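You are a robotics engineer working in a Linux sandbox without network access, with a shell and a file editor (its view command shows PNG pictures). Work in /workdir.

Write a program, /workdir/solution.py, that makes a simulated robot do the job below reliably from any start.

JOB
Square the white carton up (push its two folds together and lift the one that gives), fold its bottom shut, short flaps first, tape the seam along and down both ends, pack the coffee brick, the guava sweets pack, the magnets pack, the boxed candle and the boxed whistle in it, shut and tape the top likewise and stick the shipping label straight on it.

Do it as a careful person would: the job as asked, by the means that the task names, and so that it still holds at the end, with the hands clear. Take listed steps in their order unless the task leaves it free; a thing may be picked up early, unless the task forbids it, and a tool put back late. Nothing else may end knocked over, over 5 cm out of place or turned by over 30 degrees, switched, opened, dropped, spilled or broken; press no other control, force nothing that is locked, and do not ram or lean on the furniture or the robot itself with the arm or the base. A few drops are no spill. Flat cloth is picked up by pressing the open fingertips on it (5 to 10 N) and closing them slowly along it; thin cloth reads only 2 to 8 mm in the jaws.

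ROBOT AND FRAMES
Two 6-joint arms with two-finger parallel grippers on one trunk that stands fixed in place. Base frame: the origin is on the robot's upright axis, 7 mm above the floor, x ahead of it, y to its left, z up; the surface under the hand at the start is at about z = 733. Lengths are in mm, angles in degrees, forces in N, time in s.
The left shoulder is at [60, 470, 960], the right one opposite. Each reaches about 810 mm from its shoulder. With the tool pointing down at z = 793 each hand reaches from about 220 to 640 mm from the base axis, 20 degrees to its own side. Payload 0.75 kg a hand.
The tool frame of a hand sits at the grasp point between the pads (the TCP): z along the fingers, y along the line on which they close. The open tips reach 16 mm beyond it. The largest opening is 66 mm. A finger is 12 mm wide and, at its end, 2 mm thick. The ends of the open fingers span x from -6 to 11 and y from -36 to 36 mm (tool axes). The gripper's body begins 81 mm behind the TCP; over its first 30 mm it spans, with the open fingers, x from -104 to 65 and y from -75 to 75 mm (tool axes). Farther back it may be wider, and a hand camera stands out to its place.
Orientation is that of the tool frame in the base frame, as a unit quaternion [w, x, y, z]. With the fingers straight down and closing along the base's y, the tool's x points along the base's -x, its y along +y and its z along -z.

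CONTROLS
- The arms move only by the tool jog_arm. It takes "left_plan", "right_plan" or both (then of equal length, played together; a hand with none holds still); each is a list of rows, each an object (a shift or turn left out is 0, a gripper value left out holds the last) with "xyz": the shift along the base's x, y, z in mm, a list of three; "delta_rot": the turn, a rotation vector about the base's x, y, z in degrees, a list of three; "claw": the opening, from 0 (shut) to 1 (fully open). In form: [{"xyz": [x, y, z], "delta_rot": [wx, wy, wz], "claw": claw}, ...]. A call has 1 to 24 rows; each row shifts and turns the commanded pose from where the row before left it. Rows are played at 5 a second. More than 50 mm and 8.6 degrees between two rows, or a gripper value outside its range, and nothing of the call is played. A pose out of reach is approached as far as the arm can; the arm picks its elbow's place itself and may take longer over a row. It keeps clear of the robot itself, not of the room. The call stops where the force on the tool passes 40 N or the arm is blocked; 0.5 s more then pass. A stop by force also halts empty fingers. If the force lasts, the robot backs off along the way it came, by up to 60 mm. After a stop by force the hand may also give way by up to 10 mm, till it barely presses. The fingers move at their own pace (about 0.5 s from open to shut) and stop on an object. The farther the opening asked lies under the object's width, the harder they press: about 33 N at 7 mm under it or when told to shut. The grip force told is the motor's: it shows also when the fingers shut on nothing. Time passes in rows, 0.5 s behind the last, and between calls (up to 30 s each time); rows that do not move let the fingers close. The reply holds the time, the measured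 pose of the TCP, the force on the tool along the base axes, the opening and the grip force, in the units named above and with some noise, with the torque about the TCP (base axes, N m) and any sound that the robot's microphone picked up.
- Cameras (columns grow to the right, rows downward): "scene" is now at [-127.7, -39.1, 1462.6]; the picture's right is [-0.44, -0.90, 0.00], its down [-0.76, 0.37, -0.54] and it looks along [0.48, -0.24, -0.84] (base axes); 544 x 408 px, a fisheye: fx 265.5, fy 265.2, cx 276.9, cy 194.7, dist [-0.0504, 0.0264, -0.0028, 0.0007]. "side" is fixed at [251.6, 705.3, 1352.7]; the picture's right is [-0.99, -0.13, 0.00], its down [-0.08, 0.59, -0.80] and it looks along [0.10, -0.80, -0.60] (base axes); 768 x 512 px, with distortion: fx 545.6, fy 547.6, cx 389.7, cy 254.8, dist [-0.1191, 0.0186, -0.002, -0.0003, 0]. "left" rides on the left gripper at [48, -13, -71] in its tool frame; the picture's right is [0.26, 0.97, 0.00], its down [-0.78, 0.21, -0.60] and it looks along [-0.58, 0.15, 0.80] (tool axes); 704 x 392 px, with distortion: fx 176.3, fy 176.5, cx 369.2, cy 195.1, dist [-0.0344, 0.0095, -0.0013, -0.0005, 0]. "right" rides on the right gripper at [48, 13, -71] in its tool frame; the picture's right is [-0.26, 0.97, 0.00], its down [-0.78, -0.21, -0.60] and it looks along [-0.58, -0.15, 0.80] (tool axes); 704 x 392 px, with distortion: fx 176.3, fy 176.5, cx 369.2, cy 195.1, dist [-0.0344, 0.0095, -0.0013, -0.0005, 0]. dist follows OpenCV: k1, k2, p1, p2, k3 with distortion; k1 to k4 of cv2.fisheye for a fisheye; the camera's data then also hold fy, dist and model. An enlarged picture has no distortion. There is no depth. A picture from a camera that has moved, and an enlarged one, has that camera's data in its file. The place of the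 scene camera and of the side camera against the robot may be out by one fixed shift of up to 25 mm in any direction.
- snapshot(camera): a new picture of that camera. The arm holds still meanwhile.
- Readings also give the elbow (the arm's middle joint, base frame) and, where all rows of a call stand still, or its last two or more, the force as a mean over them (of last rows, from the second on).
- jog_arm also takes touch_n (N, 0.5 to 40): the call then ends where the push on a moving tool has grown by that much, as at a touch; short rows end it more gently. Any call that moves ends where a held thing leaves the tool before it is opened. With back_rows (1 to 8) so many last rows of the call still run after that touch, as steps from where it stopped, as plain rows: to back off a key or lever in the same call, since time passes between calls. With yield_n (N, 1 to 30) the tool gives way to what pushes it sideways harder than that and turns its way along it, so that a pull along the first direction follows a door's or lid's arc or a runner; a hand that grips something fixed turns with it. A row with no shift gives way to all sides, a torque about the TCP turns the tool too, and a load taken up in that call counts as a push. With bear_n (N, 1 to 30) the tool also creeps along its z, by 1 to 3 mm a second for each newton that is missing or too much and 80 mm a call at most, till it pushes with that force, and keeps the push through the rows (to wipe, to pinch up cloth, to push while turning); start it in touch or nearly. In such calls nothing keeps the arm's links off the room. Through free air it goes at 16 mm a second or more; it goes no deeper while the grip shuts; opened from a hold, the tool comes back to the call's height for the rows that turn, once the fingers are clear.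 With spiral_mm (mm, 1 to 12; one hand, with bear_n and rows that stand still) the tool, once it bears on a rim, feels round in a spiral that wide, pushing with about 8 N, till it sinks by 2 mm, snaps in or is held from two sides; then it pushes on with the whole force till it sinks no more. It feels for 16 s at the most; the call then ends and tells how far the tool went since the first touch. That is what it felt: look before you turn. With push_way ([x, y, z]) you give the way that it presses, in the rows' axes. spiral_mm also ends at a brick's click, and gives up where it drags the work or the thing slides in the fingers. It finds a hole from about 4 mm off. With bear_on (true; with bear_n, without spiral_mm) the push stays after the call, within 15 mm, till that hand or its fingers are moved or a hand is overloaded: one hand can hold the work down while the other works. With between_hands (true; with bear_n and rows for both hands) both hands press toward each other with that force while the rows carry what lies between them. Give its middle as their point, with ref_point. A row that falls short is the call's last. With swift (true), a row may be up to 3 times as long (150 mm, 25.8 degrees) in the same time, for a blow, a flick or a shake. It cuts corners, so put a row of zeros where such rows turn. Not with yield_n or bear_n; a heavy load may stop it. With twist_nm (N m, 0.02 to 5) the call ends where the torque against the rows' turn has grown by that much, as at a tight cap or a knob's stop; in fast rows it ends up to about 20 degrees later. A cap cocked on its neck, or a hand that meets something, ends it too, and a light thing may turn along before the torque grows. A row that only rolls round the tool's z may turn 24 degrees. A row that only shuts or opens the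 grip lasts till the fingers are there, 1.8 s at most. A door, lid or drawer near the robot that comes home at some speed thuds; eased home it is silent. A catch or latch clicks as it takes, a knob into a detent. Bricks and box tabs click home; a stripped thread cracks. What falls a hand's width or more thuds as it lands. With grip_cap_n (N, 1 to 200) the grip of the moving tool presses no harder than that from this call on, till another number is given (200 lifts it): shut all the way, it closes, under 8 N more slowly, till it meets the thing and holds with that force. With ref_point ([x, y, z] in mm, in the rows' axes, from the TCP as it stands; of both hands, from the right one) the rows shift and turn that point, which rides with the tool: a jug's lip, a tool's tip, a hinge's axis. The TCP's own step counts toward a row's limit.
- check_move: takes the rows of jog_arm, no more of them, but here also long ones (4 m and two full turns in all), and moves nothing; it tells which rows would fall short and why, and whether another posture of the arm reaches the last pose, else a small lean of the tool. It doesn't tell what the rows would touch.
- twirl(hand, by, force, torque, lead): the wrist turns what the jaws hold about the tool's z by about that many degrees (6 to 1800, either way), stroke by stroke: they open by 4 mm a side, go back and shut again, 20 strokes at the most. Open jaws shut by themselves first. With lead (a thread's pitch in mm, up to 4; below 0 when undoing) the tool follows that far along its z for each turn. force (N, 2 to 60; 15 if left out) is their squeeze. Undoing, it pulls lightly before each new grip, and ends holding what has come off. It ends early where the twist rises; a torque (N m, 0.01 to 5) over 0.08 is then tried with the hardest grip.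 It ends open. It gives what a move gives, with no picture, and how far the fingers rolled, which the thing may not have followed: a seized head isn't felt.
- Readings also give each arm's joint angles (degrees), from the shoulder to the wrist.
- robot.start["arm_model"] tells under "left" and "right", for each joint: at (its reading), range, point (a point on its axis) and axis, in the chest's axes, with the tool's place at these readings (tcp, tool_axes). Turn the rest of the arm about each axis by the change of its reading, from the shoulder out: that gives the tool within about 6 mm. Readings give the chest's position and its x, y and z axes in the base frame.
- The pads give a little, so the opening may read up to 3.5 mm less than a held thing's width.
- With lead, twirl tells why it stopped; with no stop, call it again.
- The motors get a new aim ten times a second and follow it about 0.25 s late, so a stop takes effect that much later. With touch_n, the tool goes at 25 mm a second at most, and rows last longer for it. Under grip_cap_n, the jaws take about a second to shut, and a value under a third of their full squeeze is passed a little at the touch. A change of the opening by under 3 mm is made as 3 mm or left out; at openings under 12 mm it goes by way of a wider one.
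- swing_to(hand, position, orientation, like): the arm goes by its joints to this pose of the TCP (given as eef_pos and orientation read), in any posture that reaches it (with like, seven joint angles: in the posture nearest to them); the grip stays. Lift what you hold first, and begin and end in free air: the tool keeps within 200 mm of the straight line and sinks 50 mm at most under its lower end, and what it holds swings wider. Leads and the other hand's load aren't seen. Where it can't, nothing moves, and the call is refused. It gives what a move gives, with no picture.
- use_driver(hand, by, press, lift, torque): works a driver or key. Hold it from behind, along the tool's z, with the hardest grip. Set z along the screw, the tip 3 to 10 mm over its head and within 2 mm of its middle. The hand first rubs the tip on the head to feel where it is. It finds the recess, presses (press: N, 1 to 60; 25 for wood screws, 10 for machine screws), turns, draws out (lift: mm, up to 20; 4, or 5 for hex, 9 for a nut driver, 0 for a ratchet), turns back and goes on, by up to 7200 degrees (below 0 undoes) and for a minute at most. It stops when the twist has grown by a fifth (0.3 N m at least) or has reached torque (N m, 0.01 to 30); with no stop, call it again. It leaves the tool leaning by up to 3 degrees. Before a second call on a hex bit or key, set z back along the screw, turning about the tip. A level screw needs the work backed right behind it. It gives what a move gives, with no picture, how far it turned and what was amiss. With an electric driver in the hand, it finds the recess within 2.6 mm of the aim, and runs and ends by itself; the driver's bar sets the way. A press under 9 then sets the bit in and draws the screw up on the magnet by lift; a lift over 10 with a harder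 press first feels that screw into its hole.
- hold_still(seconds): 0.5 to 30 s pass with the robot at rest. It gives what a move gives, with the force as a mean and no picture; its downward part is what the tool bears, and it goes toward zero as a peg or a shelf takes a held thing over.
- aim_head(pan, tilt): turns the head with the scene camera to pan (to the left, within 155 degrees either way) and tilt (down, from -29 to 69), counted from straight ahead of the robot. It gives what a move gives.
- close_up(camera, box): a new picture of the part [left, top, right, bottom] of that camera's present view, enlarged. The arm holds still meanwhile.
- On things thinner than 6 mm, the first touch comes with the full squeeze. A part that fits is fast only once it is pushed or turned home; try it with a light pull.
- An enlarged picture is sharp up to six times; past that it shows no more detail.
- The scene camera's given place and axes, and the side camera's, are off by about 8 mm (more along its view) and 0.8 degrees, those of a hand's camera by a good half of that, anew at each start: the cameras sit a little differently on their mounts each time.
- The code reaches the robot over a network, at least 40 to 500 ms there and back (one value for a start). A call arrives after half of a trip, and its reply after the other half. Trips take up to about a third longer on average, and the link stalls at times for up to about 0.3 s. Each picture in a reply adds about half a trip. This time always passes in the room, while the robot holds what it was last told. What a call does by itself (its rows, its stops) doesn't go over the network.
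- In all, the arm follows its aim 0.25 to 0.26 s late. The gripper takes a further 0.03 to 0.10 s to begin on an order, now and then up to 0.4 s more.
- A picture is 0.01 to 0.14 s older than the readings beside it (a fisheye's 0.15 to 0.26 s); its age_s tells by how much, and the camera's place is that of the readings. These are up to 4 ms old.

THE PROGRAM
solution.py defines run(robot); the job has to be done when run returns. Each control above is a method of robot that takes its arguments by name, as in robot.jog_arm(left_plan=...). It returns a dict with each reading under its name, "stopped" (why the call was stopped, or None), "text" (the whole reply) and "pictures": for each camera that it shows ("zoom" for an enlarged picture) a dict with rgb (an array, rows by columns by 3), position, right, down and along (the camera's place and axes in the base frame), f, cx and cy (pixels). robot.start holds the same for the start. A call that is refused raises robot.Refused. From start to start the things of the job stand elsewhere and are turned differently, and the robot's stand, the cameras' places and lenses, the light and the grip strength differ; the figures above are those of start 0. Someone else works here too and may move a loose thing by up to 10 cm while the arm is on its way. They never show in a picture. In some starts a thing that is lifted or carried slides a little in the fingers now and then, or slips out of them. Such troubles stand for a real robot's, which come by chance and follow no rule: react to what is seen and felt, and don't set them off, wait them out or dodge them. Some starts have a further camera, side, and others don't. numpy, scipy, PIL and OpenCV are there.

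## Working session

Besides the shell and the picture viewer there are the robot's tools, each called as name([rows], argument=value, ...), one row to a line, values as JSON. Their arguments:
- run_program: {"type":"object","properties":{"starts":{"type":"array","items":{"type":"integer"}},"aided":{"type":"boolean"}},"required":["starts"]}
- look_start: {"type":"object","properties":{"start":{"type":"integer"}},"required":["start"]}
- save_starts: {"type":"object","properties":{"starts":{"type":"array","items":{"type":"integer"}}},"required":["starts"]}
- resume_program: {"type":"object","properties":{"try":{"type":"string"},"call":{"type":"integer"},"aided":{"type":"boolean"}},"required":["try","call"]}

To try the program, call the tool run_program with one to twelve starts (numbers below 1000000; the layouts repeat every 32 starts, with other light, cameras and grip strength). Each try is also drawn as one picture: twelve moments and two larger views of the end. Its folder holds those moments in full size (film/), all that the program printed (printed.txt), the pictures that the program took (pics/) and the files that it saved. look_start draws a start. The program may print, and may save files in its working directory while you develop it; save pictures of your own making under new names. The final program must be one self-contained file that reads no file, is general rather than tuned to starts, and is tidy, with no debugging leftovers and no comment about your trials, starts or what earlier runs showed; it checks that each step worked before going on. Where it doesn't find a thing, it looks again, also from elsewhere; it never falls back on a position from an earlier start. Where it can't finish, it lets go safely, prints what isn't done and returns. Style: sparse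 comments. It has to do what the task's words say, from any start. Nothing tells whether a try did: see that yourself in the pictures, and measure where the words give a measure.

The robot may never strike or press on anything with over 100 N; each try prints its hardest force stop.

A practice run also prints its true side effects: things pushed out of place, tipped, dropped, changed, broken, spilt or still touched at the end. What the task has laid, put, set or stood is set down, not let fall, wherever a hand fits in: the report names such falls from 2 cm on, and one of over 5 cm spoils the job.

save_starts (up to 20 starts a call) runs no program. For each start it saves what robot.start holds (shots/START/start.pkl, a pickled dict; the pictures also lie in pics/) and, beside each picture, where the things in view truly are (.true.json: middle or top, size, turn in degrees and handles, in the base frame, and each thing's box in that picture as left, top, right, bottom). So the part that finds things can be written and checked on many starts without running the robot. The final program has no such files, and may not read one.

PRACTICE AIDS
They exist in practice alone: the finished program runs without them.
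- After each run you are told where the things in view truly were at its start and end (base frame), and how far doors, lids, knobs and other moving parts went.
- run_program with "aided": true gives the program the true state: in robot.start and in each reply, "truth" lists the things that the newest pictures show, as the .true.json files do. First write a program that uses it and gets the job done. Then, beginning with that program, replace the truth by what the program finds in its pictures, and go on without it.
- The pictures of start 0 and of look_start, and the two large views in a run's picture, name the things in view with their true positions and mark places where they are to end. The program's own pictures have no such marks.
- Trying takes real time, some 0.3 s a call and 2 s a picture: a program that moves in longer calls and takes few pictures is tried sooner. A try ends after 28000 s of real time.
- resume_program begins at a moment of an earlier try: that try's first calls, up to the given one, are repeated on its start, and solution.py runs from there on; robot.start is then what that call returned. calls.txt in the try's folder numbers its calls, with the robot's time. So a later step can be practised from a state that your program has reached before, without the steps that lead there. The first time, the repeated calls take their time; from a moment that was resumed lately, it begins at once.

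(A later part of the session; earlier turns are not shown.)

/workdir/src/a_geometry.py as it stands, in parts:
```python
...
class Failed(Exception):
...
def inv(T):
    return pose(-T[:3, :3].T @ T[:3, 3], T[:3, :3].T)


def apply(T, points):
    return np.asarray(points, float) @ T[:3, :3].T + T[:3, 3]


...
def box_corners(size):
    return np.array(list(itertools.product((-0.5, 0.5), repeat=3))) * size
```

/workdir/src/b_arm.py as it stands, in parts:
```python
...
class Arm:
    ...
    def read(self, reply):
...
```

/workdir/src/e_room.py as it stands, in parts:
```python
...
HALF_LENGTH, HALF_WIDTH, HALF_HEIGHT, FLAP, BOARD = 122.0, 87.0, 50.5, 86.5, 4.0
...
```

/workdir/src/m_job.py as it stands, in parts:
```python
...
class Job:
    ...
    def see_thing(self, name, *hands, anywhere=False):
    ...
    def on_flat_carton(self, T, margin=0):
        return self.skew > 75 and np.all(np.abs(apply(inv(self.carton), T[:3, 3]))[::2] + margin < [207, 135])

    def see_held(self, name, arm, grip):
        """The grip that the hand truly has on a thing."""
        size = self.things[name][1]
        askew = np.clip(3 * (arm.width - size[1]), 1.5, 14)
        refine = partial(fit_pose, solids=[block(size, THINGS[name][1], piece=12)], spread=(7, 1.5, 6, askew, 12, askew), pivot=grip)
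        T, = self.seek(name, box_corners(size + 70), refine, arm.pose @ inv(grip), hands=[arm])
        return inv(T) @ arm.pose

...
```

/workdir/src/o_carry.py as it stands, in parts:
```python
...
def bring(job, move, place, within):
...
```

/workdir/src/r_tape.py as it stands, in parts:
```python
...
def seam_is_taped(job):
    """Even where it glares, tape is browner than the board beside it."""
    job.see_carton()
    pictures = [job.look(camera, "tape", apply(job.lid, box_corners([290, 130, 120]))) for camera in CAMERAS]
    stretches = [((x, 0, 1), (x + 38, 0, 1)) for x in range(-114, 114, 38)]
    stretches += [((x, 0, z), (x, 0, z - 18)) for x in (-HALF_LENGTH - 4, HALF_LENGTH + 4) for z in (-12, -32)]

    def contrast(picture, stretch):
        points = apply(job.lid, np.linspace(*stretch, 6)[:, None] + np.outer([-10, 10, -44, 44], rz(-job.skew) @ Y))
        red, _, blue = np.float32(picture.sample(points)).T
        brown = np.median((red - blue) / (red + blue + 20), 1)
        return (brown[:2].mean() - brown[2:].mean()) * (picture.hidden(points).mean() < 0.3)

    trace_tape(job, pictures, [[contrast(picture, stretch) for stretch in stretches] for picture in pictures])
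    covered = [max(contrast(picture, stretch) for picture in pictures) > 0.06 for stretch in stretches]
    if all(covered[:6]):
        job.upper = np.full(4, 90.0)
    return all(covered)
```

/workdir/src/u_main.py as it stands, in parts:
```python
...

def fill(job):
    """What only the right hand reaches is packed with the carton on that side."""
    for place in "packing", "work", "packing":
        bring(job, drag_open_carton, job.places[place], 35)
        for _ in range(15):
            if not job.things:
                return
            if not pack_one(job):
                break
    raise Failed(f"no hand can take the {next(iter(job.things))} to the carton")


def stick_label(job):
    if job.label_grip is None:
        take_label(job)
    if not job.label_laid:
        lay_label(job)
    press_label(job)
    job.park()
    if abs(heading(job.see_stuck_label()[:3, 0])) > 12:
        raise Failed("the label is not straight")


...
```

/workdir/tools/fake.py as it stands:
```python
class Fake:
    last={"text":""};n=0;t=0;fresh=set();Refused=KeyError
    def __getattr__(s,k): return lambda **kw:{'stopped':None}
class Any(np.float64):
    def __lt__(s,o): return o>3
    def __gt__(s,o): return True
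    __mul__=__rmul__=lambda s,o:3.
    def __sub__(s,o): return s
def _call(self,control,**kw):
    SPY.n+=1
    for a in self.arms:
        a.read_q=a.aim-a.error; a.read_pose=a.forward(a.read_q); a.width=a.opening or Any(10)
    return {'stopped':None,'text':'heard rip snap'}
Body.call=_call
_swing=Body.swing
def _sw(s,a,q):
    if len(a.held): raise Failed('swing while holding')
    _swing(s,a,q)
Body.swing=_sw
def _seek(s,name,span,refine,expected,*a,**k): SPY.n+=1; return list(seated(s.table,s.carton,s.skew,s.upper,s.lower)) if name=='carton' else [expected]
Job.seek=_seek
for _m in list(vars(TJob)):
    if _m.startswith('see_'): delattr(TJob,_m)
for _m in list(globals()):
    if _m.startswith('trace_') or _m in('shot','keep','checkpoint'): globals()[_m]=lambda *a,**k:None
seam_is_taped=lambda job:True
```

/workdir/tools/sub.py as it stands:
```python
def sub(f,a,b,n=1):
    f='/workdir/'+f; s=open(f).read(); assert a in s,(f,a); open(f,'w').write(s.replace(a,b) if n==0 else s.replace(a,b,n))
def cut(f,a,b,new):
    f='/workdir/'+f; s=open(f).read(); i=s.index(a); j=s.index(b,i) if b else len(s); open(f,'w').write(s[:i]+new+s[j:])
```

```bash
cd /workdir && python3 - <<'EOF'
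exec(open('tools/sub.py').read())
f='src/r_tape.py'
sub(f,"stretches = [((x, 0, 1), (x + 38, 0, 1)) for x in range(-114, 114, 38)]","stretches = [((x, 0, 1), (x + 14, 0, 1)) for x in np.linspace(-114, 100, 12)]")
sub(f,"> 0.06 for stretch","> 0.15 for stretch")
sub(f,"all(covered[:6])","all(covered[:-4])")
EOF
cat tools/sub.py; sed -E 's/[0-9]+: [0-9]+c; //g' /tmp/fuzz.txt; cat src/s_pack.py
```

```text
def sub(f,a,b,n=1):
    f='/workdir/'+f; s=open(f).read(); assert a in s,(f,a); open(f,'w').write(s.replace(a,b) if n==0 else s.replace(a,b,n))
def cut(f,a,b,new):
    f='/workdir/'+f; s=open(f).read(); i=s.index(a); j=s.index(b,i) if b else len(s); open(f,'w').write(s[:i]+new+s[j:])
2071: 270c drag; 2072: 326c room 15s; 2076: 365c room 19s ['boxed candle']; 2081: 111c FAIL fold1: Failed('the left arm does not reach') shut_flaps:28>fold_flaps:110>line:61; # ---------------------------------------------------------------- packing

SLOTS = {"coffee brick": (57, -37, 0), "guava sweets pack": (-55, -37, 0), "boxed candle": (55, 40, 0),
         "boxed whistle": (-40, 40, 0), "magnets pack": (55, -37, 36)}
GENTLE_GRIP = 12


def thing_grip(size, turn, pitch, along=0, askew=0, lean=0):
    """The tool in a thing's frame. Fingers that come askew or leaning turn the thing as they close."""
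    height = TIP * cos(pitch) + 8 * abs(sin(pitch)) + max(size[2] - 20, 7, 33 * abs(sin(lean)) + 2)
    return pose([along * size[0], 0, height - size[2] / 2], rz(turn + askew) @ rx(lean) @ ry(pitch) @ DOWN)


def hold_thing(arm, grip, size):
    centres = [(x * (size[0] - size[1]) / 2, 0, 0) for x in (-1, 0, 1)]
    arm.held = np.c_[apply(inv(grip), centres), [norm(size[1:]) / 2] * 3]


def slot_pose(name, size, turn, lean):
    """A thing in the carton's frame, tipped toward the middle on its inner edge so that the hand fits in."""
    row = np.sign(SLOTS[name][1])
    edge = SLOTS[name] + vec(0, -row * size[1] / 2, 1.5 * BOARD - HALF_HEIGHT + 1)
    return pose(edge, rx(row * lean)) @ pose(size * [0, row, 1] / 2, rz(turn))


def ways_to_grip(job, arm, place, size, boxes, *choices):
    """With some reach to spare, and without the grips that have just missed."""
    def way(*hold):
        T = place @ thing_grip(size, *hold)
        return from_above(T, 70) + [shifted(T, 5 * unit((T[:3, 3] - arm.shoulder) * [1, 1, 0]))]

    return [w for w in ranked(arm, way, choices, boxes, OPENING, touching=job.furniture()[:1]) if (arm, w[1]) not in job.missed]


def ways_to_lift(job, thing, arms, boxes):
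    """Lists of (arm, grip, joints over the thing), from plain grips to those for a thing at the end of the reach."""
    place, size = thing
    turns = range(0, 360, 90 if size[0] < OPENING - 5 else 180)

    def fits(arm, hold):
        q = arm.postures(place @ thing_grip(size, *hold))[0]
        return not any(hold[3:]) or gaps(*arm_spheres(arm, q, OPENING), [(place, size)]).min() > -2

    def cost(score, hold):
        return np.abs(hold[1:]) @ [1 / 15, 15, 1 / 6, 1 / 4] - min(score, 8)

    for choices in (((0, 180), range(-60, 61, 15), (0, -0.2, 0.2), [0], [0]),
                    (turns, range(-60, 61, 15), (0, -0.2, 0.2), (0, -12, 12, -24, 24), (0, -6, 6, -11, 11))):
        ways = []
        for arm in arms:
            found = ways_to_grip(job, arm, place, size, boxes, *choices)
            found = sorted((w for w in found if w[0] > -3 and fits(arm, w[1])), key=lambda w: cost(*w[:2]))
            ways += [(arm, hold, q) for _, hold, q in found[:4]]
        yield ways


def ways_into_carton(job, name, C):
    """For each arm and pitch of the grip with which a thing goes into its slot: the score and how it lies there."""
    size, boxes = job.things[name][1], carton_boxes(C)
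    walls = [job.platform] + boxes[::3] + boxes[1::3]
    ways = {}
    for arm, pitch in itertools.product(job.body.arms, range(-30, 31, 10)):
        def way(*lie):
            return from_above(C @ slot_pose(name, size, *lie) @ thing_grip(size, 0, pitch), 200 - SLOTS[name][2])
        found = ranked(arm, way, [(0, 180), (16, 19)], walls, size[1] + 8)
        if found and found[0][0] > -9:
            ways[arm, pitch] = found[0]
    return ways


def packing_plan(job, name, place, ways, boxes):
    """Score, arm, grip, joints over the thing and lie in the slot, for a thing that lies at this place."""
    plans = [(min(score - 6, fit) + 0.2 * fit, arm, grip, q, ((lie[0] + grip[0]) % 360, lie[1]))
             for (arm, pitch), (fit, lie, there) in ways.items()
             for score, grip, q in ways_to_grip(job, arm, place, job.things[name][1], boxes, (0, 180), [pitch])
             if score > 0 and q[4] * there[4] > 0]
    return max(plans, key=lambda plan: plan[0], default=None)


def pick(job, name, arm, hold, q):
    body = job.body
    job.park(body.other(arm))
    job.fly((arm, q, OPENING))
    place, size = job.see_thing(name, arm)
    grip = thing_grip(size, *hold)
    job.missed.append((arm, hold))
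    body.line(arm, shifted(place @ grip, size[2] * Z), step=15)
    body.settle(arm)
    if norm(offset(place, job.see_thing(name, arm)[0])) > 8:
        raise Failed(f"the {name} has moved")
    body.line(arm, job.things[name][0] @ grip, step=6)
    body.settle(arm, within=6, tries=2)
    body.grip(arm, 0, grip_cap_n=GENTLE_GRIP)
    log("picked", name, arm.width, err(arm))
    if not -9 < arm.width - size[0 if hold[0] % 180 else 1] < 4 + 10 * any(hold[3:]):
        raise Failed(f"the {name} is not in the fingers")
    job.carried, job.missed = (name, arm, grip), []
    grip = thing_grip(size, *hold[:3])
    hold_thing(arm, grip, size)
    body.line(arm, shifted(arm.target, 70 * Z), step=15)
    return grip


def put(job, name, arm, grip, place, height):
    body, size = job.body, job.things[name][1]
    job.fly((arm, from_above(place @ grip, height), None), without=[name])
    body.settle(arm, within=2.5)
    with suppress(Failed):
        seen = job.see_held(name, arm, grip)
        unturned = pose(R=grip[:3, :3] @ seen[:3, :3].T) @ seen
        grip = next((T for T in (seen, unturned) if arm.track(through([arm.target, *from_above(place @ T, height)])) is not None), grip)
    body.line(arm, *from_above(shifted(place @ grip, 25 * Z), height - 25), step=15)
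    body.line(arm, place @ grip, step=5, learn=False)
    body.grip(arm, arm.width + 9)
    arm.held, job.carried = Arm.held, None
    job.things[name] = place, size
    body.line(arm, shifted(place @ grip, height * Z), step=15)
    trace_thing(job, name, place, arm)


def free_spots(job, name, xs, ys, z, keep_free):
    """Poses for a thing outside these boxes, with room for fingers beside it and beside the others; the handiest first."""
    size = job.things[name][1]
    solid = job.room("carton", name)[2:]
    keep_free = keep_free + [(T, s + [0, 44, 0]) for other, (T, s) in job.things.items() if other != name]
    grid = list(itertools.product(np.linspace(-0.5, 0.5, 5), np.linspace(-0.5, 0.5, 5), [0]))
    poses = np.array([pose([x, y, z + size[2] / 2], rz(turn)) for x, y, turn in itertools.product(xs, ys, range(-90, 90, 15))])

    def spread(extent):
        return (extent * grid) @ poses[:, :3, :3].swapaxes(1, 2) + poses[:, None, :3, 3]

    foot, fingers = spread(size + 12), spread(vec(40, size[1] + 50, 0))
    room = np.min([gaps(foot, 0, solid + keep_free), gaps(fingers, 0, solid), job.inland(foot) - 6], (0, 2))
    outward = poses[:, :3, 3] - job.body.left.shoulder
    scores = np.minimum(room, 12) - np.abs(wrap(heading(poses[:, :3, 0].T) - heading(outward.T), 180)) / 30 - norm(outward[:, :2] - [270, -50], axis=1) / 25
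    return [poses[k] for k in np.argsort(-scores) if room[k] > 0]


def drag_thing(job, name):
    """Slides a thing that the fingers cannot get around to where they can: they press on it, or push it, also round a bend."""
    place, size = job.things[name]
    boxes = job.room(name)[1:]

    def moved(by, bend, part=1):
        return nudged(place, np.r_[rz(bend * part / 2) @ by, 0, 0, bend] * part)

    def pressing(by, _, turn, pitch, lean):
        start = fingertip(apply(place, size * Z / 2), rz(heading(by)) @ rx(lean) @ ry(pitch) @ rz(turn) @ DOWN)
        return from_above(start, 50) + from_above(shifted(start, by), 50)[::-1]

    def raking(by, bend, turn, pitch, lean):
        behind = apply(place, (size / 2 - 12) * Z) - unit(by) * (np.abs(unit(by) @ place[:3, :3]) @ size / 2 + 10)
        poses = []
        for part in np.linspace(0, 1, 4):
            z = rz(heading(by)) @ rx(lean) @ ry(pitch * (1 - part / 2)) @ -Z
            tips = apply(moved(by, bend, part) @ inv(place), behind) - (part == 0) * unit(by) * (8 + pitch / 3.5)
            poses.append(fingertip(tips, axes(z, np.cross(rz(bend * part) @ by, z)) @ rz(turn)))
        return [shifted(poses[0], 50 * Z), *poses, shifted(poses[-1], 50 * Z)]

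    def plans():
        slants = (0, 12, 24, 33, 42, 50), range(-48, 49, 12)
        for way, apart, bends, tilts in (pressing, 30, [0], ((0, -10, 10), (0, -5, 5))), (raking, 90, [0], slants), (raking, 90, (-35, 35, -70, 70), slants):
            shifts = [rz(heading(place[:3, 1]) + head) @ X * length for length in (50, 80, 110) for head in range(0, 360, apart)]
            shifts.sort(key=lambda by: norm(place[:2, 3] + by[:2] - [380, place[1, 3]]) + norm(by) / 2)
            for by, bend, arm in itertools.product(shifts, bends, job.body.arms):
                if abs(bend) < norm(by) and min(distance_between((moved(by, bend, part), size), boxes) for part in (0.5, 1)) > 5:
                    ways = [w for w in ranked(arm, partial(way, by, bend), [(0, 180), *tilts], boxes, 30) if w[0] > -3]
                    if ways and next(ways_to_lift(job, (moved(by, bend), size), job.body.arms, boxes)):
                        _, choice, q = max(ways, key=lambda w: min(w[0], 9) - norm(w[1][1:]) / 10)
                        log("plan drag", name[:9], arm.name, ii(place[:2, 3]), way.__name__, ii(by), bend, choice)
                        yield arm, q, way(by, bend, *choice), way is pressing, moved(by, bend)

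    for arm, q, poses, presses, goal in plans():
        job.park(job.body.other(arm))
        job.fly((arm, q, 30))
        job.body.settle(arm)
        if norm(offset(place, job.see_thing(name, arm)[0])) > 8:
            return True
        if presses:
            press_and_slide(job.body, {arm: poses}, 6)
        else:
            job.body.line(arm, *poses[1:], step=6, learn=False)
        job.things[name], job.missed = (goal, size), []
        job.see_thing(name, arm, anywhere=True)
        return True
    return False


def move_aside(job, name, C, ways, keep_free):
    """Sets a thing down outside these boxes: where it can be packed from, or else where the left hand gets it."""
    place, size = job.things[name]
    boxes = job.room(name)[1:]
    if not any(ways_to_lift(job, (place, size), job.body.arms, boxes)):
        return drag_thing(job, name)

    def nearer(T):
        return np.diff(norm([T[:3, 3], place[:3, 3]] - job.body.left.shoulder, axis=1)) > 40

    later = job.room("carton", name)[1:] + carton_boxes(C)
    carton = [(T, s + 20) for T, s in carton_boxes(job.carton, job.upper, job.lower, job.skew)]
    on_table = free_spots(job, name, range(250, 620, 15), range(-200, 560, 15), job.table, keep_free + carton)
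    ready = (T for T in on_table[::len(on_table) // 150 + 1] if packing_plan(job, name, T, ways, later))
    handy = [T for T in on_table[:60:5] if nearer(T) or distance_between((place, size), keep_free + carton) < 0]
    between_hands = partial(free_spots, job, name, range(250, 400, 30), range(-75, 91, 30))
    relays = between_hands(job.table, carton)
    if job.skew > 75:
        relays += [T for T in between_hands(job.table + 12, []) if job.on_flat_carton(T, 45)]
    spots = [*itertools.islice(ready, 12), *handy, *filter(nearer, relays[::len(relays) // 25 + 1])]
    goals = [T @ pose(R=rz(turn)) for T in spots if norm((T - place)[:3, 3]) > 20 for turn in (0, 180)]
    for lifts in ways_to_lift(job, (place, size), job.body.arms, boxes):
        for T, (arm, hold, q) in itertools.product(goals, lifts):
            if any(score > 0 and q[4] * there[4] > 0 for score, _, there in ways_to_grip(job, arm, T, size, boxes, *[[c] for c in hold[:3]])):
                log("plan aside", name[:9], arm.name, hold, ii(place[:2, 3]), ii(T[:2, 3]))
                put(job, name, arm, pick(job, name, arm, hold, q), T, 70)
                job.see_thing(name, arm, anywhere=True)
                return True
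    return False


def make_room(job):
    """Moves the things that lie in the way of the work, or that could not be got at later."""
    C, W = [carton_pose(x, y, job.table + UPRIGHT, head) for x, y, head in (job.places["packing"], job.places["work"])]
    area = squaring_area(job, job.places["squaring"])
    area += [patch(job, job.places["work"], 300, 230), patch(job, job.places["packing"], 310, 290, (0, -10))]
    ways = {name: ways_into_carton(job, name, C) for name in SLOTS}

    def misplaced(name):
        thing, others = job.things[name], job.room("carton", name)[1:]
        return distance_between(thing, area) < 0 or not (
            any(ways_to_lift(job, thing, [job.body.left], others + carton_boxes(C)))
            or any(packing_plan(job, name, thing[0], ways_into_carton(job, name, T), others + carton_boxes(T)) for T in (C, W)))

    for _ in range(12):
        names = sorted(SLOTS, key=lambda name: norm(job.things[name][0][:3, 3] - job.carton[:3, 3]))
        if not any(misplaced(name) and move_aside(job, name, C, ways[name], area) for name in names):
            break
    log("plan left", [n for n in SLOTS if misplaced(n)])


def pack_one(job):
    """Packs the next thing that a hand can take to its slot, or else moves one to where it can."""
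    names = [name for name in SLOTS if name in job.things and (not SLOTS[name][2] or "coffee brick" in job.packed)]
    ways = {name: ways_into_carton(job, name, job.carton) for name in names}
    for name in names:
        place, size = job.things[name]
        plan = packing_plan(job, name, place, ways[name], job.room(name)[1:])
        if plan:
            score, arm, hold, q, lie = plan
            log("plan", name[:9], arm.name[0], hold, round(score))
            grip = pick(job, name, arm, hold, q)
            put(job, name, arm, grip, job.see_carton() @ slot_pose(name, size, *lie), 200 - SLOTS[name][2])
            job.packed[name] = job.things.pop(name)
            return True
    return any(move_aside(job, name, job.carton, ways[name], []) for name in names)
```

```bash
cd /workdir && cat src/m_job.py
```

```text
# ---------------------------------------------------------------- what is known of the work

CAMERAS = "scene", "left", "right"


class Job:
    def __init__(self, body, table):
        self.body, self.table = body, table
        self.top = self.carton = self.gun = self.gun_home = self.label = self.label_grip = self.carried = None
        self.skew, self.upper, self.lower = FLAT, np.zeros(4), np.zeros(4)
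        self.things, self.packed, self.places = {}, {}, {}
        self.platform, self.leaflet, self.overview, self.missed = PLATFORM, [], [], []
        self.tape_laid = self.label_laid = False

    @property
    def lid(self):
        """The frame of the shut upper face: x to the left end, y toward the robot."""
        return self.carton @ pose([0, 0, HALF_HEIGHT + BOARD / 2])

    @property
    def gun_held(self):
        return any(arm.load for arm in self.body.arms)

    def furniture(self):
        return [(pose([600, 0, self.table - 50]), vec(1200, 2000, 100)), self.platform, *ARM_BASES]

    def fixtures(self, *without):
        boxes = list(self.leaflet)
        if self.label is not None and "label" not in without:
            boxes.append((self.label @ pose([14, 0, -37]), vec(144, 120, 76)))
        if self.gun is not None and not self.gun_held and "tape gun" not in without:
            boxes += [(self.gun @ pose(middle), vec(*size)) for middle, size in GUN_BOXES]
        return boxes

    def room(self, *without):
        boxes = self.furniture() + self.fixtures(*without) + [box for name, box in self.things.items() if name not in without]
        if self.carton is not None and "carton" not in without:
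            boxes += carton_boxes(self.carton, self.upper, self.lower, self.skew)
        return boxes

    def inland(self, points):
        """How far these points lie within the table's edge."""
        return (self.top[1] / 2 - np.abs(apply(inv(self.top[0]), points)[..., :2])).min(-1)

    def fly(self, *goals, without=()):
        """Takes arms to (arm, joints or the poses to follow next, opening) through free air."""
        goals = [(arm, entry(arm, to) if isinstance(to, list) else to, width) for arm, to, width in goals]
        for arm, q, _ in goals:
            if q is None:
                raise Failed(f"the {arm.name} arm does not reach")
        self.overview = []
        travel(self.body, self.room(*without), *goals)

    def park(self, *arms):
        away = [(arm, PARKED, OPENING) for arm in arms or self.body.arms if joint_distance(arm.aim, PARKED) > 10 and not len(arm.held)]
        if away:
            self.fly(*away)

    def look(self, camera, name=None, points=None):
        """A picture, enlarged around the points if they are far, with all that may hide the named thing in it."""
        body = self.body
        wide = points is None or camera != "scene" and norm(points.mean(0) - getattr(body, camera).pose[:3, 3]) < 180
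        picture = body.snapshot(camera) if wide else body.close_up(camera, points)
        picture.balanced = np.float32(picture.rgb * body.balance[camera])
        centres, radii = zip(*[arm_spheres(arm, arm.q, arm.width, bare=True) for arm in body.arms])
        picture.spheres = np.hstack(centres)[0], np.hstack(radii)
        picture.boxes = [(self.platform[0], self.platform[1] + 4)] + (self.room(name)[2:] if name else [])
        return picture

    def whole_table(self):
        self.overview = self.overview or [self.look("scene", None, part + self.table * Z) for part in TABLE_PARTS]
        return self.overview

    def likely(self, name, height, outlines, turns, pictures):
        plan = Plan(self.table + height, cell=4.0)
        alike = [box for other, box in self.things.items() if other != name and THINGS[other][1] in outlines]
        free = np.minimum(self.inland(plan.points) + 25, gaps(plan.points, 0, self.fixtures(name) + alike)) > 12
        return candidates(pictures, plan, outlines, turns, 3, free)

    def seek(self, name, span, refine, expected, guesses=None, hands=(), solids=None):
        """What refine(pictures, pose) finds at the expected pose, or else at one of the guesses for the whole table.

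        Given its solids, the thing is also sought as it might have fallen."""
        def closely(T, cameras, least=23, refine=refine, span=span):
            result = refine([self.look(camera, name, apply(T, span)) for camera in cameras], T)
            if sure(*result[-2:], least):
                yield result

        def sightings():
            if expected is not None:
                yield from closely(expected, ["scene"] + [arm.name for arm in hands], 14)
            for cameras in (CAMERAS[:1], CAMERAS) if guesses else ():
                self.park()
                pictures = self.whole_table() + [self.look(camera) for camera in cameras[1:]]
                for T in guesses(pictures) + [expected] * (expected is not None):
                    yield from closely(T, cameras)
            if guesses and solids:
                fallen = partial(fit_fallen, solids=solids, table=self.table)
                for T in self.likely(name, 25, {solids[0].colour: circle(0, 0, 30)}, [0], pictures):
                    yield from closely(T, CAMERAS, refine=fallen, span=box_corners([2.2, 2.2, 0.6]) * span.max())

        fair = []
        for *state, found, seen in sightings():
            fair.append((found / seen, state))
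            if found > 0.64 * seen:
                break
        if not fair:
            raise Failed(f"the {name} is not to be seen")
        return max(fair, key=lambda sighting: sighting[0])[1]

    def see_carton(self, *hands, anywhere=False, by=fit_carton):
        def refine(pictures, C):
            return by(pictures, C, *shape)

        def guesses(pictures):
            if self.carton is None:
                outline = {"white": rectangle((414, 270))}
                return [T @ pose(R=rx(-90)) for T in self.likely("carton", 7, outline, range(45, 136, 5), pictures)]
            C, *shape[:], _, _ = search_carton(pictures, self.carton, self.skew, self.upper, self.lower)
            return [C]

        if self.carton is not None:
            self.carton, self.skew, self.upper, self.lower = seated(self.table, self.carton, self.skew, self.upper, self.lower)
        shape = [self.skew, self.upper, self.lower]
        boxes = carton_boxes(np.eye(4), self.upper, self.lower, self.skew)
        if anywhere or by is not fit_carton:
            boxes += carton_boxes(np.eye(4), skew=50 * anywhere)
        span = np.vstack([apply(T, box_corners(size + 50)) for T, size in boxes])
        self.carton, self.skew, self.upper, self.lower = self.seek("carton", span, refine, self.carton, anywhere and guesses, hands)
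        return self.carton

    def see_gun(self, *hands, anywhere=False):
        def guesses(pictures):
            parts = {"red": rectangle((136, 40), (-88, -17)), "not wood": circle(36, 8, 64)}
            return [shifted(T, -32 * Z) for T in self.likely("tape gun", 32, parts, range(0, 360, 10), pictures)]

        def refine(pictures, T):
            if self.lies_flat(T):
                return fit_pose(pictures, levelled(T, self.table), GUN_SOLIDS, on_table(12, 6))
            return fit_pose(pictures, T, GUN_SOLIDS, [6] * 6)

        self.gun, = self.seek("tape gun", GUN_SPAN, refine, self.gun, anywhere and guesses, hands, GUN_SOLIDS)
        return self.gun

    def lies_flat(self, T, height=0):
        return norm(offset(T, levelled(T, self.table + height))) < 12

    def see_label(self, *hands, anywhere=False):
        def guesses(pictures):
            feeder = {"black": rectangle((200, 140))}
            return [T @ pose([-20, 0, 37]) for T in self.likely("label", 38, feeder, range(-60, 61, 10), pictures)]

        refine = partial(fit_pose, solids=LABEL_SOLIDS, spread=on_table(14, 10))
        self.label, = self.seek("label", box_corners([220, 190, 0]), refine, self.label, anywhere and guesses, hands)
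        return self.label

    def see_thing(self, name, *hands, anywhere=False):
        place, size = self.things.get(name, (None, vec(*THINGS[name][0])))
        solids = [block(size, THINGS[name][1], piece=12)]

        def refine(pictures, T):
            ground = levelled(T, self.table + 11 * self.on_flat_carton(T))
            sides = [pose(size[2] / 2 * Z)] + [pose(size[1] / 2 * Z, rx(90))] * int(anywhere and abs(size[1] - size[2]) > 5)
            starts = [(ground @ pose(R=rz(turn)) @ side, on_table(10, 14)) for side in sides for turn in (0, -35, 35, 90)[:1 + 3 * anywhere]]
            starts += [(T, [6] * 6)] * (not self.lies_flat(T, size[2] / 2))
            return best_fit(fit_pose(pictures, T, solids, spread) for T, spread in starts)

        guesses = partial(self.likely, name, size[2] / 2, {solids[0].colour: rectangle(size + 20)}, range(0, 180, 15))
        if anywhere and place is not None and place[2, 2] < cos(12):  # one picture does not tell how a thing leans
            place = None
        T, = self.seek(name, box_corners([180, 180, 40]), refine, place, anywhere and guesses, hands, solids)
        self.things[name] = face_up(T, size)
        return self.things[name]

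    def on_flat_carton(self, T, margin=0):
        return self.skew > 75 and np.all(np.abs(apply(inv(self.carton), T[:3, 3]))[::2] + margin < [207, 135])

    def see_held(self, name, arm, grip):
        """The grip that the hand truly has on a thing."""
        size = self.things[name][1]
        askew = np.clip(3 * (arm.width - size[1]), 1.5, 14)
        refine = partial(fit_pose, solids=[block(size, THINGS[name][1], piece=12)], spread=(7, 1.5, 6, askew, 12, askew), pivot=grip)
        T, = self.seek(name, box_corners(size + 70), refine, arm.pose @ inv(grip), hands=[arm])
        return inv(T) @ arm.pose

    def see_held_gun(self, arm, grip, sags=(0,)):
        def refine(pictures, T):
            pivot = grip @ pose([3.5, 0, 6.6])
            return best_fit(fit_pose(pictures, T @ pivot @ pose(R=ry(-sag)) @ inv(pivot), GUN_SOLIDS, (6, 6, 6, 3, 6, 4), pivot)
                            for sag in sags)

        T, = self.seek("tape gun", GUN_SPAN, refine, arm.pose @ inv(grip))
        return inv(T) @ arm.pose

    def see_held_label(self):
        """Finds the grip on the label as it will be once that lies flat."""
        pinch, right, grip = pose(LABEL_PINCH), self.body.right, self.label_grip

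        def refine(pictures, hanging):
            def model(x, droop=LABEL_DROOP):
                return [right.pose @ inv(grip) @ pinch @ pose(x[:3], rz(x[3]) @ ry(droop + x[4]) @ rx(x[5])) @ inv(pinch)]
            x, found, seen = fit(pictures, LABEL_SOLIDS, model, (5, 10, 2, 8, 8, 2))
            return model(x * [1, 1, 0, 1, 0, 0], 0)[0], found, seen

        T, = self.seek("label", box_corners([170, 150, 70]) - 35 * Z, refine, right.pose @ inv(grip))
        self.label_grip = inv(T) @ right.pose
        return self.label_grip

    def see_stuck_label(self):
        refine = partial(fit_pose, solids=LABEL_SOLIDS, spread=on_table(10, 8))
        T, = self.seek("label", box_corners([220, 190, 0]), refine, self.lid @ pose(LABEL_SPOT + Z))
        return inv(self.lid) @ T

    def survey(self):
        wide = self.look("scene")
        self.platform = find_platform(self.whole_table())
        self.top = find_table(wide, self.table)
        self.leaflet = find_leaflet(wide, self.top[0])
        for see in self.sightings():
            see(anywhere=True)
        self.gun_home = self.gun

    def sightings(self):
        yield partial(self.see_carton, by=fit_flaps)
        if self.label_grip is None:
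            yield self.see_label
        if not self.gun_held:
            yield self.see_gun
        yield from [partial(self.see_thing, name) for name in THINGS if name not in self.packed]

    def look_round(self):
        """What is hidden is taken to lie where it was last seen."""
        for see in self.sightings():
            with suppress(Failed):
                see(anywhere=True)
```

```bash
cd /workdir && cat src/p_flaps.py src/l_places.py; sed -n 1,60p tools/dryall.py
```

```text
# ---------------------------------------------------------------- folding the upper flaps

CREASED = 39


def on_flap(k, fold, place, end=1):
    """A point in the carton's frame, given as (off the flap's outer face, along its hinge, from its hinge)."""
    return apply(hinge(k, end) @ pose(R=ry(-fold)), vec(*place) + BOARD / 2 * X)


def short_flap_push(side, lean, fold, off=0):
    point = on_flap(1 - side, fold, (off, -22 * side, np.interp(fold, [90, 110], [68, 76])))
    return fingertip(point, ry(side * lean) @ rx(-20) @ rz(-90) @ DOWN, 33 * side)


def left_flap_pull(fold, off=0):
    return fingertip(on_flap(0, fold, (off, -38, np.interp(fold, [40, 90], [70, 60]))), ry(-30) @ rx(-8) @ rz(-90) @ DOWN, 33)


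def long_flap_pinch(side, pitch, fold, back=0, beyond=0):
    """The left hand takes the near long flap by its left edge, the right hand the far one by its right edge."""
    crease = pose([0, side * HALF_WIDTH, HALF_HEIGHT], rx(side * fold))
    return backed(crease @ fingertip([side * 88, 0, 60 + beyond], pointing(90 + 90 * side, pitch)), back)


def near_flap_push(fold, off=0):
    return fingertip(on_flap(1, fold, (off, -60, 53)), pointing(180, 58), -33)


def crease_short_flaps(job):
    """Both at once, so that the carton stays where it is."""
    body = job.body

    def way(arm, lean):
        folds = np.linspace(job.upper[1 - arm.side], 90, 16)
        before = short_flap_push(arm.side, lean, folds[0], 15)
        pushes = [short_flap_push(arm.side, lean, fold) for fold in folds]
        return [job.carton @ T for T in from_above(before, 45) + pushes + [shifted(pushes[-1], 100 * Z)]]

    ways = {a: easiest(a, partial(way, a), [(28, 36)], job.room("carton"), OPENING) for a in body.arms}
    job.fly(*[(a, q, OPENING) for a, (_, q) in ways.items()])
    job.see_carton()
    body.play(*[stroke(a, through([a.target, *way(a, *choice)], 14)) for a, (choice, _) in ways.items()])
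    job.upper[::2] = 47
    job.see_carton()


def fold_flaps(job):
    """Folds the short flaps, then the long ones, and leaves them creased."""
    body, (left, right) = job.body, job.body.arms
    near, right_flap_push = partial(long_flap_pinch, 1, 10), partial(short_flap_push, -1, 10)

    def far_way(pitch):
        return [job.carton @ long_flap_pinch(-1, pitch, *at) for at in ((first[3], 8, 42), first[3:], (35,), (70,), (70, 70))]

    def sweep(arm, way, start, end, push=None):
        folds = np.linspace(start, end, int(abs(end - start) / 5.5) + 2)
        body.play(stroke(arm, [frames[arm] @ way(a) for a in folds], push=push), learn=False)

    def line(arm, *poses, step=12):
        body.line(arm, *[frames[arm] @ T for T in poses], step=step)

    def fly(*goals):
        job.fly(*[(arm, [job.carton @ T for T in poses], width) for arm, poses, width in goals])
        job.see_carton()
        frames.update({arm: job.carton for arm, _, _ in goals})

    def pinch(arm, T):
        line(arm, T)
        body.grip(arm, 0, grip_cap_n=200)
        if not 1 < arm.width < 9:
            raise Failed(f"the {arm.name} hand missed its flap")

    if job.upper[0] < 32:
        crease_short_flaps(job)
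    first, frames = np.maximum(job.upper - [15, 0, 15, 0], 0), {}
    to_near = left, [near(first[1], 70), near(first[1]), near(35), near(70)], 50
    to_short = right, [shifted(right_flap_push(first[2], 15), 45 * Z), right_flap_push(90), left_flap_pull(first[0], 14), left_flap_pull(95)], OPENING
    fly(to_near, *[to_short] * int(first[1] < 25))
    pinch(left, near(first[1]))
    if first[1] < 25:
        line(right, right_flap_push(first[2], 15))
        sweep(right, right_flap_push, first[2], 122)
        line(right, shifted(right_flap_push(122), 140 * Z), *from_above(left_flap_pull(first[0], 14), 30), step=25)
        sweep(right, left_flap_pull, first[0], 102)
        job.upper[::2] = 95
        job.see_carton(by=fit_flaps)
        if job.upper[::2].min() < 55:
            raise Failed("a short flap stands open")
        sweep(left, near, first[1], 36)
        line(right, shifted(left_flap_pull(95), vec(-20, -5, 60)), shifted(left_flap_pull(95), vec(-70, -10, 135)), step=25)
    sweep(left, near, max(first[1], 36), 70)
    job.upper[:3] = 89, 68, 89
    (pitch,), q = easiest(right, far_way, [(10, 18, 25)], job.room("carton"), 50, enough=9)
    job.fly((right, q, 50))
    far, frames[right] = partial(long_flap_pinch, -1, pitch), job.see_carton()
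    pinch(right, far(first[3]))
    sweep(right, far, first[3], 70)
    sweep(left, near, 70, 45)
    body.grip(left, 20)
    line(left, near(45, 70))
    job.upper[1::2] = 35, 69
    fly((left, [near_flap_push(30, 25), near_flap_push(30), near_flap_push(60), near_flap_push(90)], OPENING))
    line(left, near_flap_push(30, 5))
    sweep(left, near_flap_push, 30, 68)
    body.grip(right, 14)
    line(right, far(70, 70))
    sweep(left, near_flap_push, 68, 90, pushing(-12 * Z))
    trace_flaps(job, "shut")
    line(left, shifted(near_flap_push(90), 100 * Z), step=15)
    job.upper[1::2] = 48
    job.see_carton(left, right, by=fit_flaps)
    if job.upper.min() < CREASED:
        raise Failed("the long flaps spring open too far")
# ---------------------------------------------------------------- where the work is done


def patch(job, place, length, depth, middle=(0, 0)):
    """A box on the table, around or beside the carton's place (x, y, heading)."""
    return carton_pose(*place[:2], job.table + 15, place[2]) @ pose([*middle, 0]), vec(length, depth, 400)


def distance_between(box, boxes):
    T, size = box
    grid = [np.linspace(-s / 2, s / 2, int(s / 12) + 2) for s in size[:2]]
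    return gaps(apply(T, list(itertools.product(*grid, [0]))), 0, boxes).min()


def squaring_area(job, place):
    """What the flat carton sweeps on its way to a place, and the room for the fingers at its folds."""
    return ([patch(job, at, 420, 274) for at in np.linspace(place_of(job.carton), place, 4)[1:-1]]
            + [patch(job, place, 440, 294), patch(job, place, 540, 80, (-10, 0))])


def choose_places(job):
    """The arms serve the carton only near these places; of them the ones with most room are taken."""
    fixtures = job.fixtures()

    def footing(place, length, depth):
        T, size = patch(job, place, length, depth)
        return min(job.inland(apply(T, box_corners(size))).min(), 0)

    def for_squaring(place):
        area = squaring_area(job, place)
        room = min(distance_between(box, area) for box in fixtures)
        moves = sum(distance_between(box, area) < 0 for box in job.things.values())
        return min(room, 8) + 2 * min(room, 0) + footing(place, 480, 40) - 3 * moves - distance_from(job.carton, place) / 25

    def for_work(place):
        area = [patch(job, place, 250, 180), patch(job, place, 110, 80, (-175, 0))]
        room = min(distance_between(box, area) for box in fixtures)
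        return min(room, 30) + min(room, 12) + footing(place, 220, 150) - abs(place[0] - 365) / 8 - abs(place[1] + 140) / 5

    def for_packing(place):
        room = min(distance_between(box, [patch(job, place, 250, 180)]) for box in fixtures)
        return min(room, 60) + footing(place, 240, 200) - abs(place[0] - 335) / 5

    grid = itertools.product
    job.places = {
        "squaring": max([(least + more, y, head) for (least, head), more, y in
                         grid([(378, 74), (366, 78), (384, 82), (404, 86)], (0, 15, 30, 50), range(-160, 21, 20))], key=for_squaring),
        "work": max([(x, y, 108 + (y + 140) / 7) for x, y in grid(range(315, 396, 10), range(-170, -104, 10))], key=for_work),
        "packing": max([(x, 15 + (x - 335) * 0.6, 97) for x in range(315, 396, 10)], key=for_packing)}
import os; os.environ['OMP_NUM_THREADS']=os.environ['OPENBLAS_NUM_THREADS']='1'
exec(open('/workdir/tools/load.py').read()); exec(open('/workdir/tools/fake.py').read())
J=pickle.load(open('/workdir/shots/jobs.pkl','rb')); V='-v' in sys.argv
def mk(s):
    global SPY
    SPY=Fake(); SPY.T={}; _LOG.clear(); b=Body(type('R',(),{'start':start(s%32)}))
    for a in b.arms: a.aim=PARKED
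    b.call('x'); job=Job(b,0); vars(job).update(pickle.loads(pickle.dumps(J[s%32])))
    if s>31:
        r=np.random.default_rng(s); d=ST.get(s%1024,0*Z)+r.normal(size=3)*[3,3,0]; M=pose(d,rz(r.normal()*.4))
        job.table+=d[2]; job.top=(M@job.top[0],job.top[1]); job.leaflet=[(M@T,z) for T,z in job.leaflet]; job.things={n:(M@T,z) for n,(T,z) in job.things.items()}
        for k in 'carton gun gun_home label'.split(): setattr(job,k,M@getattr(job,k))
        for a in b.arms: a.error=r.normal(size=6)*[.9,.3,.5,2.5,1.4,2.3]
        b.call('x')
        for n in r.choice(list(job.things),int(os.environ.get('MOVE',0))):
            for _ in range(20):
                T,z=job.things[n]; T=nudged(T,np.r_[rz(r.uniform(0,360))@X*r.uniform(40,100),0,0,r.normal()*10])
                if distance_between((T,z),job.room(n)[2:]+[patch(job,place_of(job.carton),420,274)])>8 and job.inland(apply(T,box_corners(z))).min()>10 and T[0,3]>235 and min(norm((T[:3,3]-a.shoulder)[:2]) for a in b.arms)<720: job.things[n]=T,z; break
    choose_places(job); return job
ST=pickle.load(open('/workdir/shots/stands.pkl','rb')); ST[78]=vec(-41,-59,0)
def one(s):
    job=mk(s); t0=time.time(); out=''
    for name,f in list(zip('survey room square stand fold1 tape1 flip pack fold2 tape2 label tidy'.split(),STEPS.values()))[1:int(os.environ.get('STOP',99))]:
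        n=len(_LOG); t1=time.time()
        try: f(job)
        except Exception as e:
            fr=[x for x in traceback.extract_tb(e.__traceback__)[1:] if not isinstance(e,Failed) or x.filename[13:14]>'m']; out+=f' FAIL {name}: {e!r} '+'>'.join(f'{x.name}:{x.lineno}' for x in fr[-3:]); break
        finally:
            low=[float(re.search(r'\) (-?[\d.]+) \(',l)[1]) for l in _LOG[n:] if 'easiest' in l]; k=sum('aside' in l for l in _LOG[n:])
            if low and min(low)<-2: out+=' %s%.0f'%(name,min(low))
            if any('plan drag' in l for l in _LOG[n:]): out+=' drag'
            if k and V: out+=f' {name}+{k}'
            if time.time()-t1>15: out+=' %s %.0fs'%(name,time.time()-t1)
    return f'{s}: {SPY.n}c'+out+''.join(l[l.index(' ['):] for l in _LOG if 'plan left' in l and '[]' not in l)+V*('\n'+str(job.places)+'\n'+'\n'.join(l for l in _LOG if 'easiest' in l or 'plan' in l))
import re,multiprocessing
if __name__=='__main__':
    with multiprocessing.Pool(2) as P:
        for r in P.imap(one,[int(a) for a in sys.argv[1:] if a!='-v'] or range(32)): print(r,end='; ',flush=True)
```

```bash
cd /workdir && python3 - <<'EOF'
exec(open('tools/sub.py').read())
f='src/s_pack.py'
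sub(f,'''def pack_one(job):
    """Packs the next thing that a hand can take to its slot, or else moves one to where it can."""
''','''def count_packed(job):
    for name, (place, size) in list(job.things.items()):
        if np.all(np.abs(apply(inv(job.carton) @ place, box_corners(size - 20))) < [HALF_LENGTH, HALF_WIDTH, HALF_HEIGHT]):
            job.packed[name] = job.things.pop(name)


def pack_one(job):
    """Packs the next thing that a hand can take to its slot, or else moves one to where it can."""
''')
sub(f,'''            job.packed[name] = job.things.pop(name)
            return True''','''            job.see_thing(name, arm)
            return True''')
sub(f,"job.on_flat_carton(T, 45)","job.over_carton(T, 45)")
f='src/m_job.py'
sub(f,"11 * self.on_flat_carton(T)","10 * self.over_carton(T)")
cut(f,"    def on_flat_carton","    def see_held(",'''    def over_carton(self, T, margin=0):
        extent = (207, np.inf, 135) if self.skew > 75 else (HALF_LENGTH, HALF_WIDTH, HALF_HEIGHT)
        return np.all(np.abs(apply(inv(self.carton), T[:3, 3])) + margin < extent)

''')
f='src/u_main.py'
sub(f,'''        for _ in range(15):
            if not job.things:''','''        for _ in range(15):
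            count_packed(job)
            if not job.things:''')
sub(f,'''    """What only the right hand reaches is packed with the carton on that side."""
''','''    """What only the right hand reaches is packed with the carton on that side."""
    count_packed(job)
''')
EOF
grep -n "on_flat_carton" src/*.py exp/*.py tools/*.py; cat tools/fake.py; sed -n 1,66p exp/lib1.py | cut -c1-260
```

```text
class Fake:
    last={"text":""};n=0;t=0;fresh=set();Refused=KeyError
    def __getattr__(s,k): return lambda **kw:{'stopped':None}
class Any(np.float64):
    def __lt__(s,o): return o>3
    def __gt__(s,o): return True
    __mul__=__rmul__=lambda s,o:3.
    def __sub__(s,o): return s
def _call(self,control,**kw):
    SPY.n+=1
    for a in self.arms:
        a.read_q=a.aim-a.error; a.read_pose=a.forward(a.read_q); a.width=a.opening or Any(10)
    return {'stopped':None,'text':'heard rip snap'}
Body.call=_call
_swing=Body.swing
def _sw(s,a,q):
    if len(a.held): raise Failed('swing while holding')
    _swing(s,a,q)
Body.swing=_sw
def _seek(s,name,span,refine,expected,*a,**k): SPY.n+=1; return list(seated(s.table,s.carton,s.skew,s.upper,s.lower)) if name=='carton' else [expected]
Job.seek=_seek
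for _m in list(vars(TJob)):
    if _m.startswith('see_'): delattr(TJob,_m)
for _m in list(globals()):
    if _m.startswith('trace_') or _m in('shot','keep','checkpoint'): globals()[_m]=lambda *a,**k:None
seam_is_taped=lambda job:True
def tgun(guess):
    g=SPY.T['red tape gun']; c=np.array(g['centre'])
    if g['tilt']<2: return pose(c,rz(g['yaw']))@pose([0,0,-29])
    h=np.array(g['handles'][0])
    M=Rotation.align_vectors([c-h,guess[:3,1]],[[93,17,0],[0,1,0]])[0].as_matrix()
    return pose(c,M)@pose([0,0,-29])
def tfolds(K):
    C=tframe(); M=inv(K)@C; up,lo=np.zeros(4),np.zeros(4)
    for n,d in(('left',X),('back',Y),('right',-X),('front',-Y)):
        for e,s in(('top',1),('bottom',-1)):
            k=int(round(heading(M[:3,:3]@d)/90))%4; a=SPY.T.get(f'{n} {e} flap',{}).get('now',0)
            if s*M[2,2]>0: up[k]=a
            else: lo[-k%4]=a
    return up,lo
def nearframe(K):
    C=tframe(); C=min((C@pose(R=M) for M in(rx(0),rx(180),ry(180),rz(180))),key=lambda T:norm(offset(K,T)[3:])); return C
def overlay(p,sets,k=1,text=''):
    im=cv2.resize(p.rgb[...,::-1],None,fx=k,fy=k,interpolation=cv2.INTER_CUBIC)
    for solids,poses in sets:
        e=edge_evidence(p,solids,poses,2)
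        if e:
            P=np.array(poses)[e[0]]; uv=p.project((P[:,:3,:3]@e[1][...,None])[...,0]+P[:,:3,3])
            for u,n,v in zip(uv,e[2],e[3][:,1:4].max(1)):
                t=n[::-1]*[1,-1]*2.5; cv2.line(im,tuple(np.int32(((u-t+.5)*k-.5)*16)),tuple(np.int32(((u+t+.5)*k-.5)*16)),(0,255,0) if v>.55 else (255,0,255),1,cv2.LINE_AA,4)
    cv2.putText(im,text,(3,34),0,.55,(0,255,255)); return im
_FITS={}; _fit=fit; _sure=sure; _LOOKS=[]; _RATIO=[]; _OV=[]
def fit(pictures,solids,model,*a,**k):
    x,f,n=_fit(pictures,solids,model,*a,**k); _FITS[f,n]=(pictures,solids,model(x)); return x,f,n
def sure(f,n,*a,**k):
    r=_sure(f,n,*a,**k); _RATIO.append('%d/%d%s'%(f,n,'' if r else '!'))
    if (f,n) in _FITS:
        P,S,T=_FITS[f,n]; _OV.extend(overlay(p,[(S,T)],text=_RATIO[-1]) for p in P)
    _FITS.clear(); return r
def fresh(n): return SPY.T[n] if n in SPY.fresh else None
def d2(T,t,add=0,per=180): return '(%.0f %.0f %.0f; %.1f)'%(*(T[:3,3]-t['centre']),wrap(heading(T[:3,0])-t['yaw']-add,per)) if t else '?'
def versus(s,m,a,r):
    if m=='see_carton':
        K=nearframe(s.carton); d=offset(K,s.carton); return 'at',ii([*s.carton[:2,3],heading(s.carton[:3,0])]),'err',ii(d[[0,1,2,5]]),'skew %.0f'%s.skew,ii(s.upper),angles().split(' at')[0]
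    if m=='see_gun': return d2(r@pose(29*Z),fresh('red tape gun'),0,360),
    if m=='see_label': return d2(r,fresh('shipping label'),90,360),
    if m=='see_thing': return a[0][:9],d2(r[0],fresh(a[0])),ii(r[1][1:])
    if m=='see_held': return a[0][:9],d2(a[1].pose@inv(r),fresh(a[0])),'slid',ii(offset(a[2],r))
    if m=='see_held_gun':
        G=a[0].pose@inv(r); return 'roller err',ii(apply(G,ROLLER)-apply(tgun(G),ROLLER)),'slid',ii(offset(a[1],r)),a[0].width
    if m=='see_held_label': return 'grip',ii(r[:3,3]),fresh('shipping label')
    if m=='see_stuck_label': return ii(r[:3,3]),heading(r[:3,0]),d2(s.lid@r,fresh('shipping label'),90,360)
    return r,
class TJob(Job):
    def look(s,*a,**k):
        p=Job.look(s,*a,**k); q=Picture(dict(p.data,rgb=p.rgb)); q.pose,q.spheres,q.boxes=p.pose,p.spheres,p.boxes; _LOOKS.append((a[0],q)); return p
def _wrap(m):
    def f(s,*a,**k):
        slim(s.body); before=dumps((s,m,a,k)); _LOOKS.clear(); _RATIO.clear(); _OV.clear(); r=None
        try:
            r=getattr(Job,m)(s,*a,**k); return r
        finally:
            try: v=versus(s,m,a,r) if r is not None else ('FAILED',)
            except Exception as e: v=(repr(e),)
            log(m,*_RATIO,*v)
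            if _LOOKS: keep(m,before,list(_LOOKS))
            for i,im in enumerate(_OV): cv2.imwrite('o_%04d_%d.jpg'%(SPY.n,i),im)
    setattr(TJob,m,f)
for _m in dir(Job):
    if _m.startswith('see_'): _wrap(_m)
def trace_square(job,F,end,tips):
    L,R=job.body.arms; log('sq',end,angles().split(' B')[0],'tips',*[t[1:] for t in tips],'d %.0f'%norm(tips[0]-tips[1]),'F',ii(L.force),ii(R.force))
```

```bash
cd /workdir && python3 - <<'EOF'
exec(open('tools/sub.py').read())
f='src/s_pack.py'
sub(f,'def count_packed(job):','def left_to_pack(job):')
sub(f,'''            job.packed[name] = job.things.pop(name)

''','''            job.packed[name] = job.things.pop(name)
    return list(job.things)

''')
f='src/u_main.py'
cut(f,"def fill(job):","def stick_label",'''def fill(job):
    """What only the right hand reaches is packed with the carton on that side."""
    for place in "packing", "work", "packing":
        if left_to_pack(job):
            bring(job, drag_open_carton, job.places[place], 35)
        for _ in range(15):
            if not (left_to_pack(job) and pack_one(job)):
                break
    if left_to_pack(job):
        raise Failed(f"no hand can take the {left_to_pack(job)[0]} to the carton")


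''')
sub('tools/fake.py',"'heard rip snap'","'heard rip'")
EOF
sed -E 's/[0-9]+: [0-9]+c; //g' /tmp/fuzz.txt; pkill -f dryall; echo; time python3 tools/dryall.py 0 1 2 3 4 5 6 7 2>&1 | tail -5
```

```text
2071: 270c drag; 2072: 326c room 15s; 2076: 365c room 19s ['boxed candle']; 2081: 111c FAIL fold1: Failed('the left arm does not reach') shut_flaps:28>fold_flaps:110>line:61; 
0: 499c; 1: 494c; 2: 527c; 3: 466c; 4: 444c; 5: 457c; 6: 515c; 7: 501c; 
real	1m5.463s
user	1m47.131s
sys	0m0.605s
```

```bash
cd /workdir && cat tools/build.py; cat tools/s.sh; TRIES=5 python3 tools/build.py full
```

```text
import os,sys,glob,base64,re
src='\n\n'.join(open(f).read() for f in sorted(glob.glob('/workdir/src/*.py')))
res='None'
if len(sys.argv)>2:
    f=sorted(glob.glob(f'/workdir/runs/{sys.argv[2]+("" if "start" in sys.argv[2] else "*")}/ck_{sys.argv[3]}_*.pkl'))[0]; n=int(re.findall(r'_(\d+).pkl',f)[0])
    res='(%r,%d)'%(base64.b64encode(open(f,'rb').read()).decode(),n); print('resume',f.split('/')[3],n,len(res))
out=src+open('/workdir/exp/harness.py').read()+open('/workdir/exp/lib1.py').read()+open(f'/workdir/exp/{sys.argv[1]}.py').read()+'\nDROP=[%s]'%os.environ.get('DROP','')+'\nTRIES=%s\nSTOP=%s\nRESUME='%(os.environ.get('TRIES',3),os.environ.get('STOP','len(STEPS)'))+res+'\n'
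compile(out,'solution.py','exec'); open('/workdir/solution.py','w').write(out)
#!/bin/bash
# summary of runs: last checkpoint + troubles
for d in /workdir/runs/$1*; do echo "== $(basename $d) $(grep CHECKPOINT $d/log.txt | tail -${2:-2} | awk '{printf "%s:%s ",$4,$1}')"; grep -E "TROUBLE|GAVE UP [^F]|FAILED|thud" $d/log.txt | grep -vE "${X:-^$}" | sed -E 's/^([0-9]+) t[0-9]+/\1/; s/TROUBLE //; s/a move was stopped: //; s/; the commanded pose is now the measured one//; s/\(the readings are from after the stop\)//; s/([a-z_>]+):[0-9]+>/\1>/g' | cut -c1-${W:-190} | head -${N:-7}; done
```

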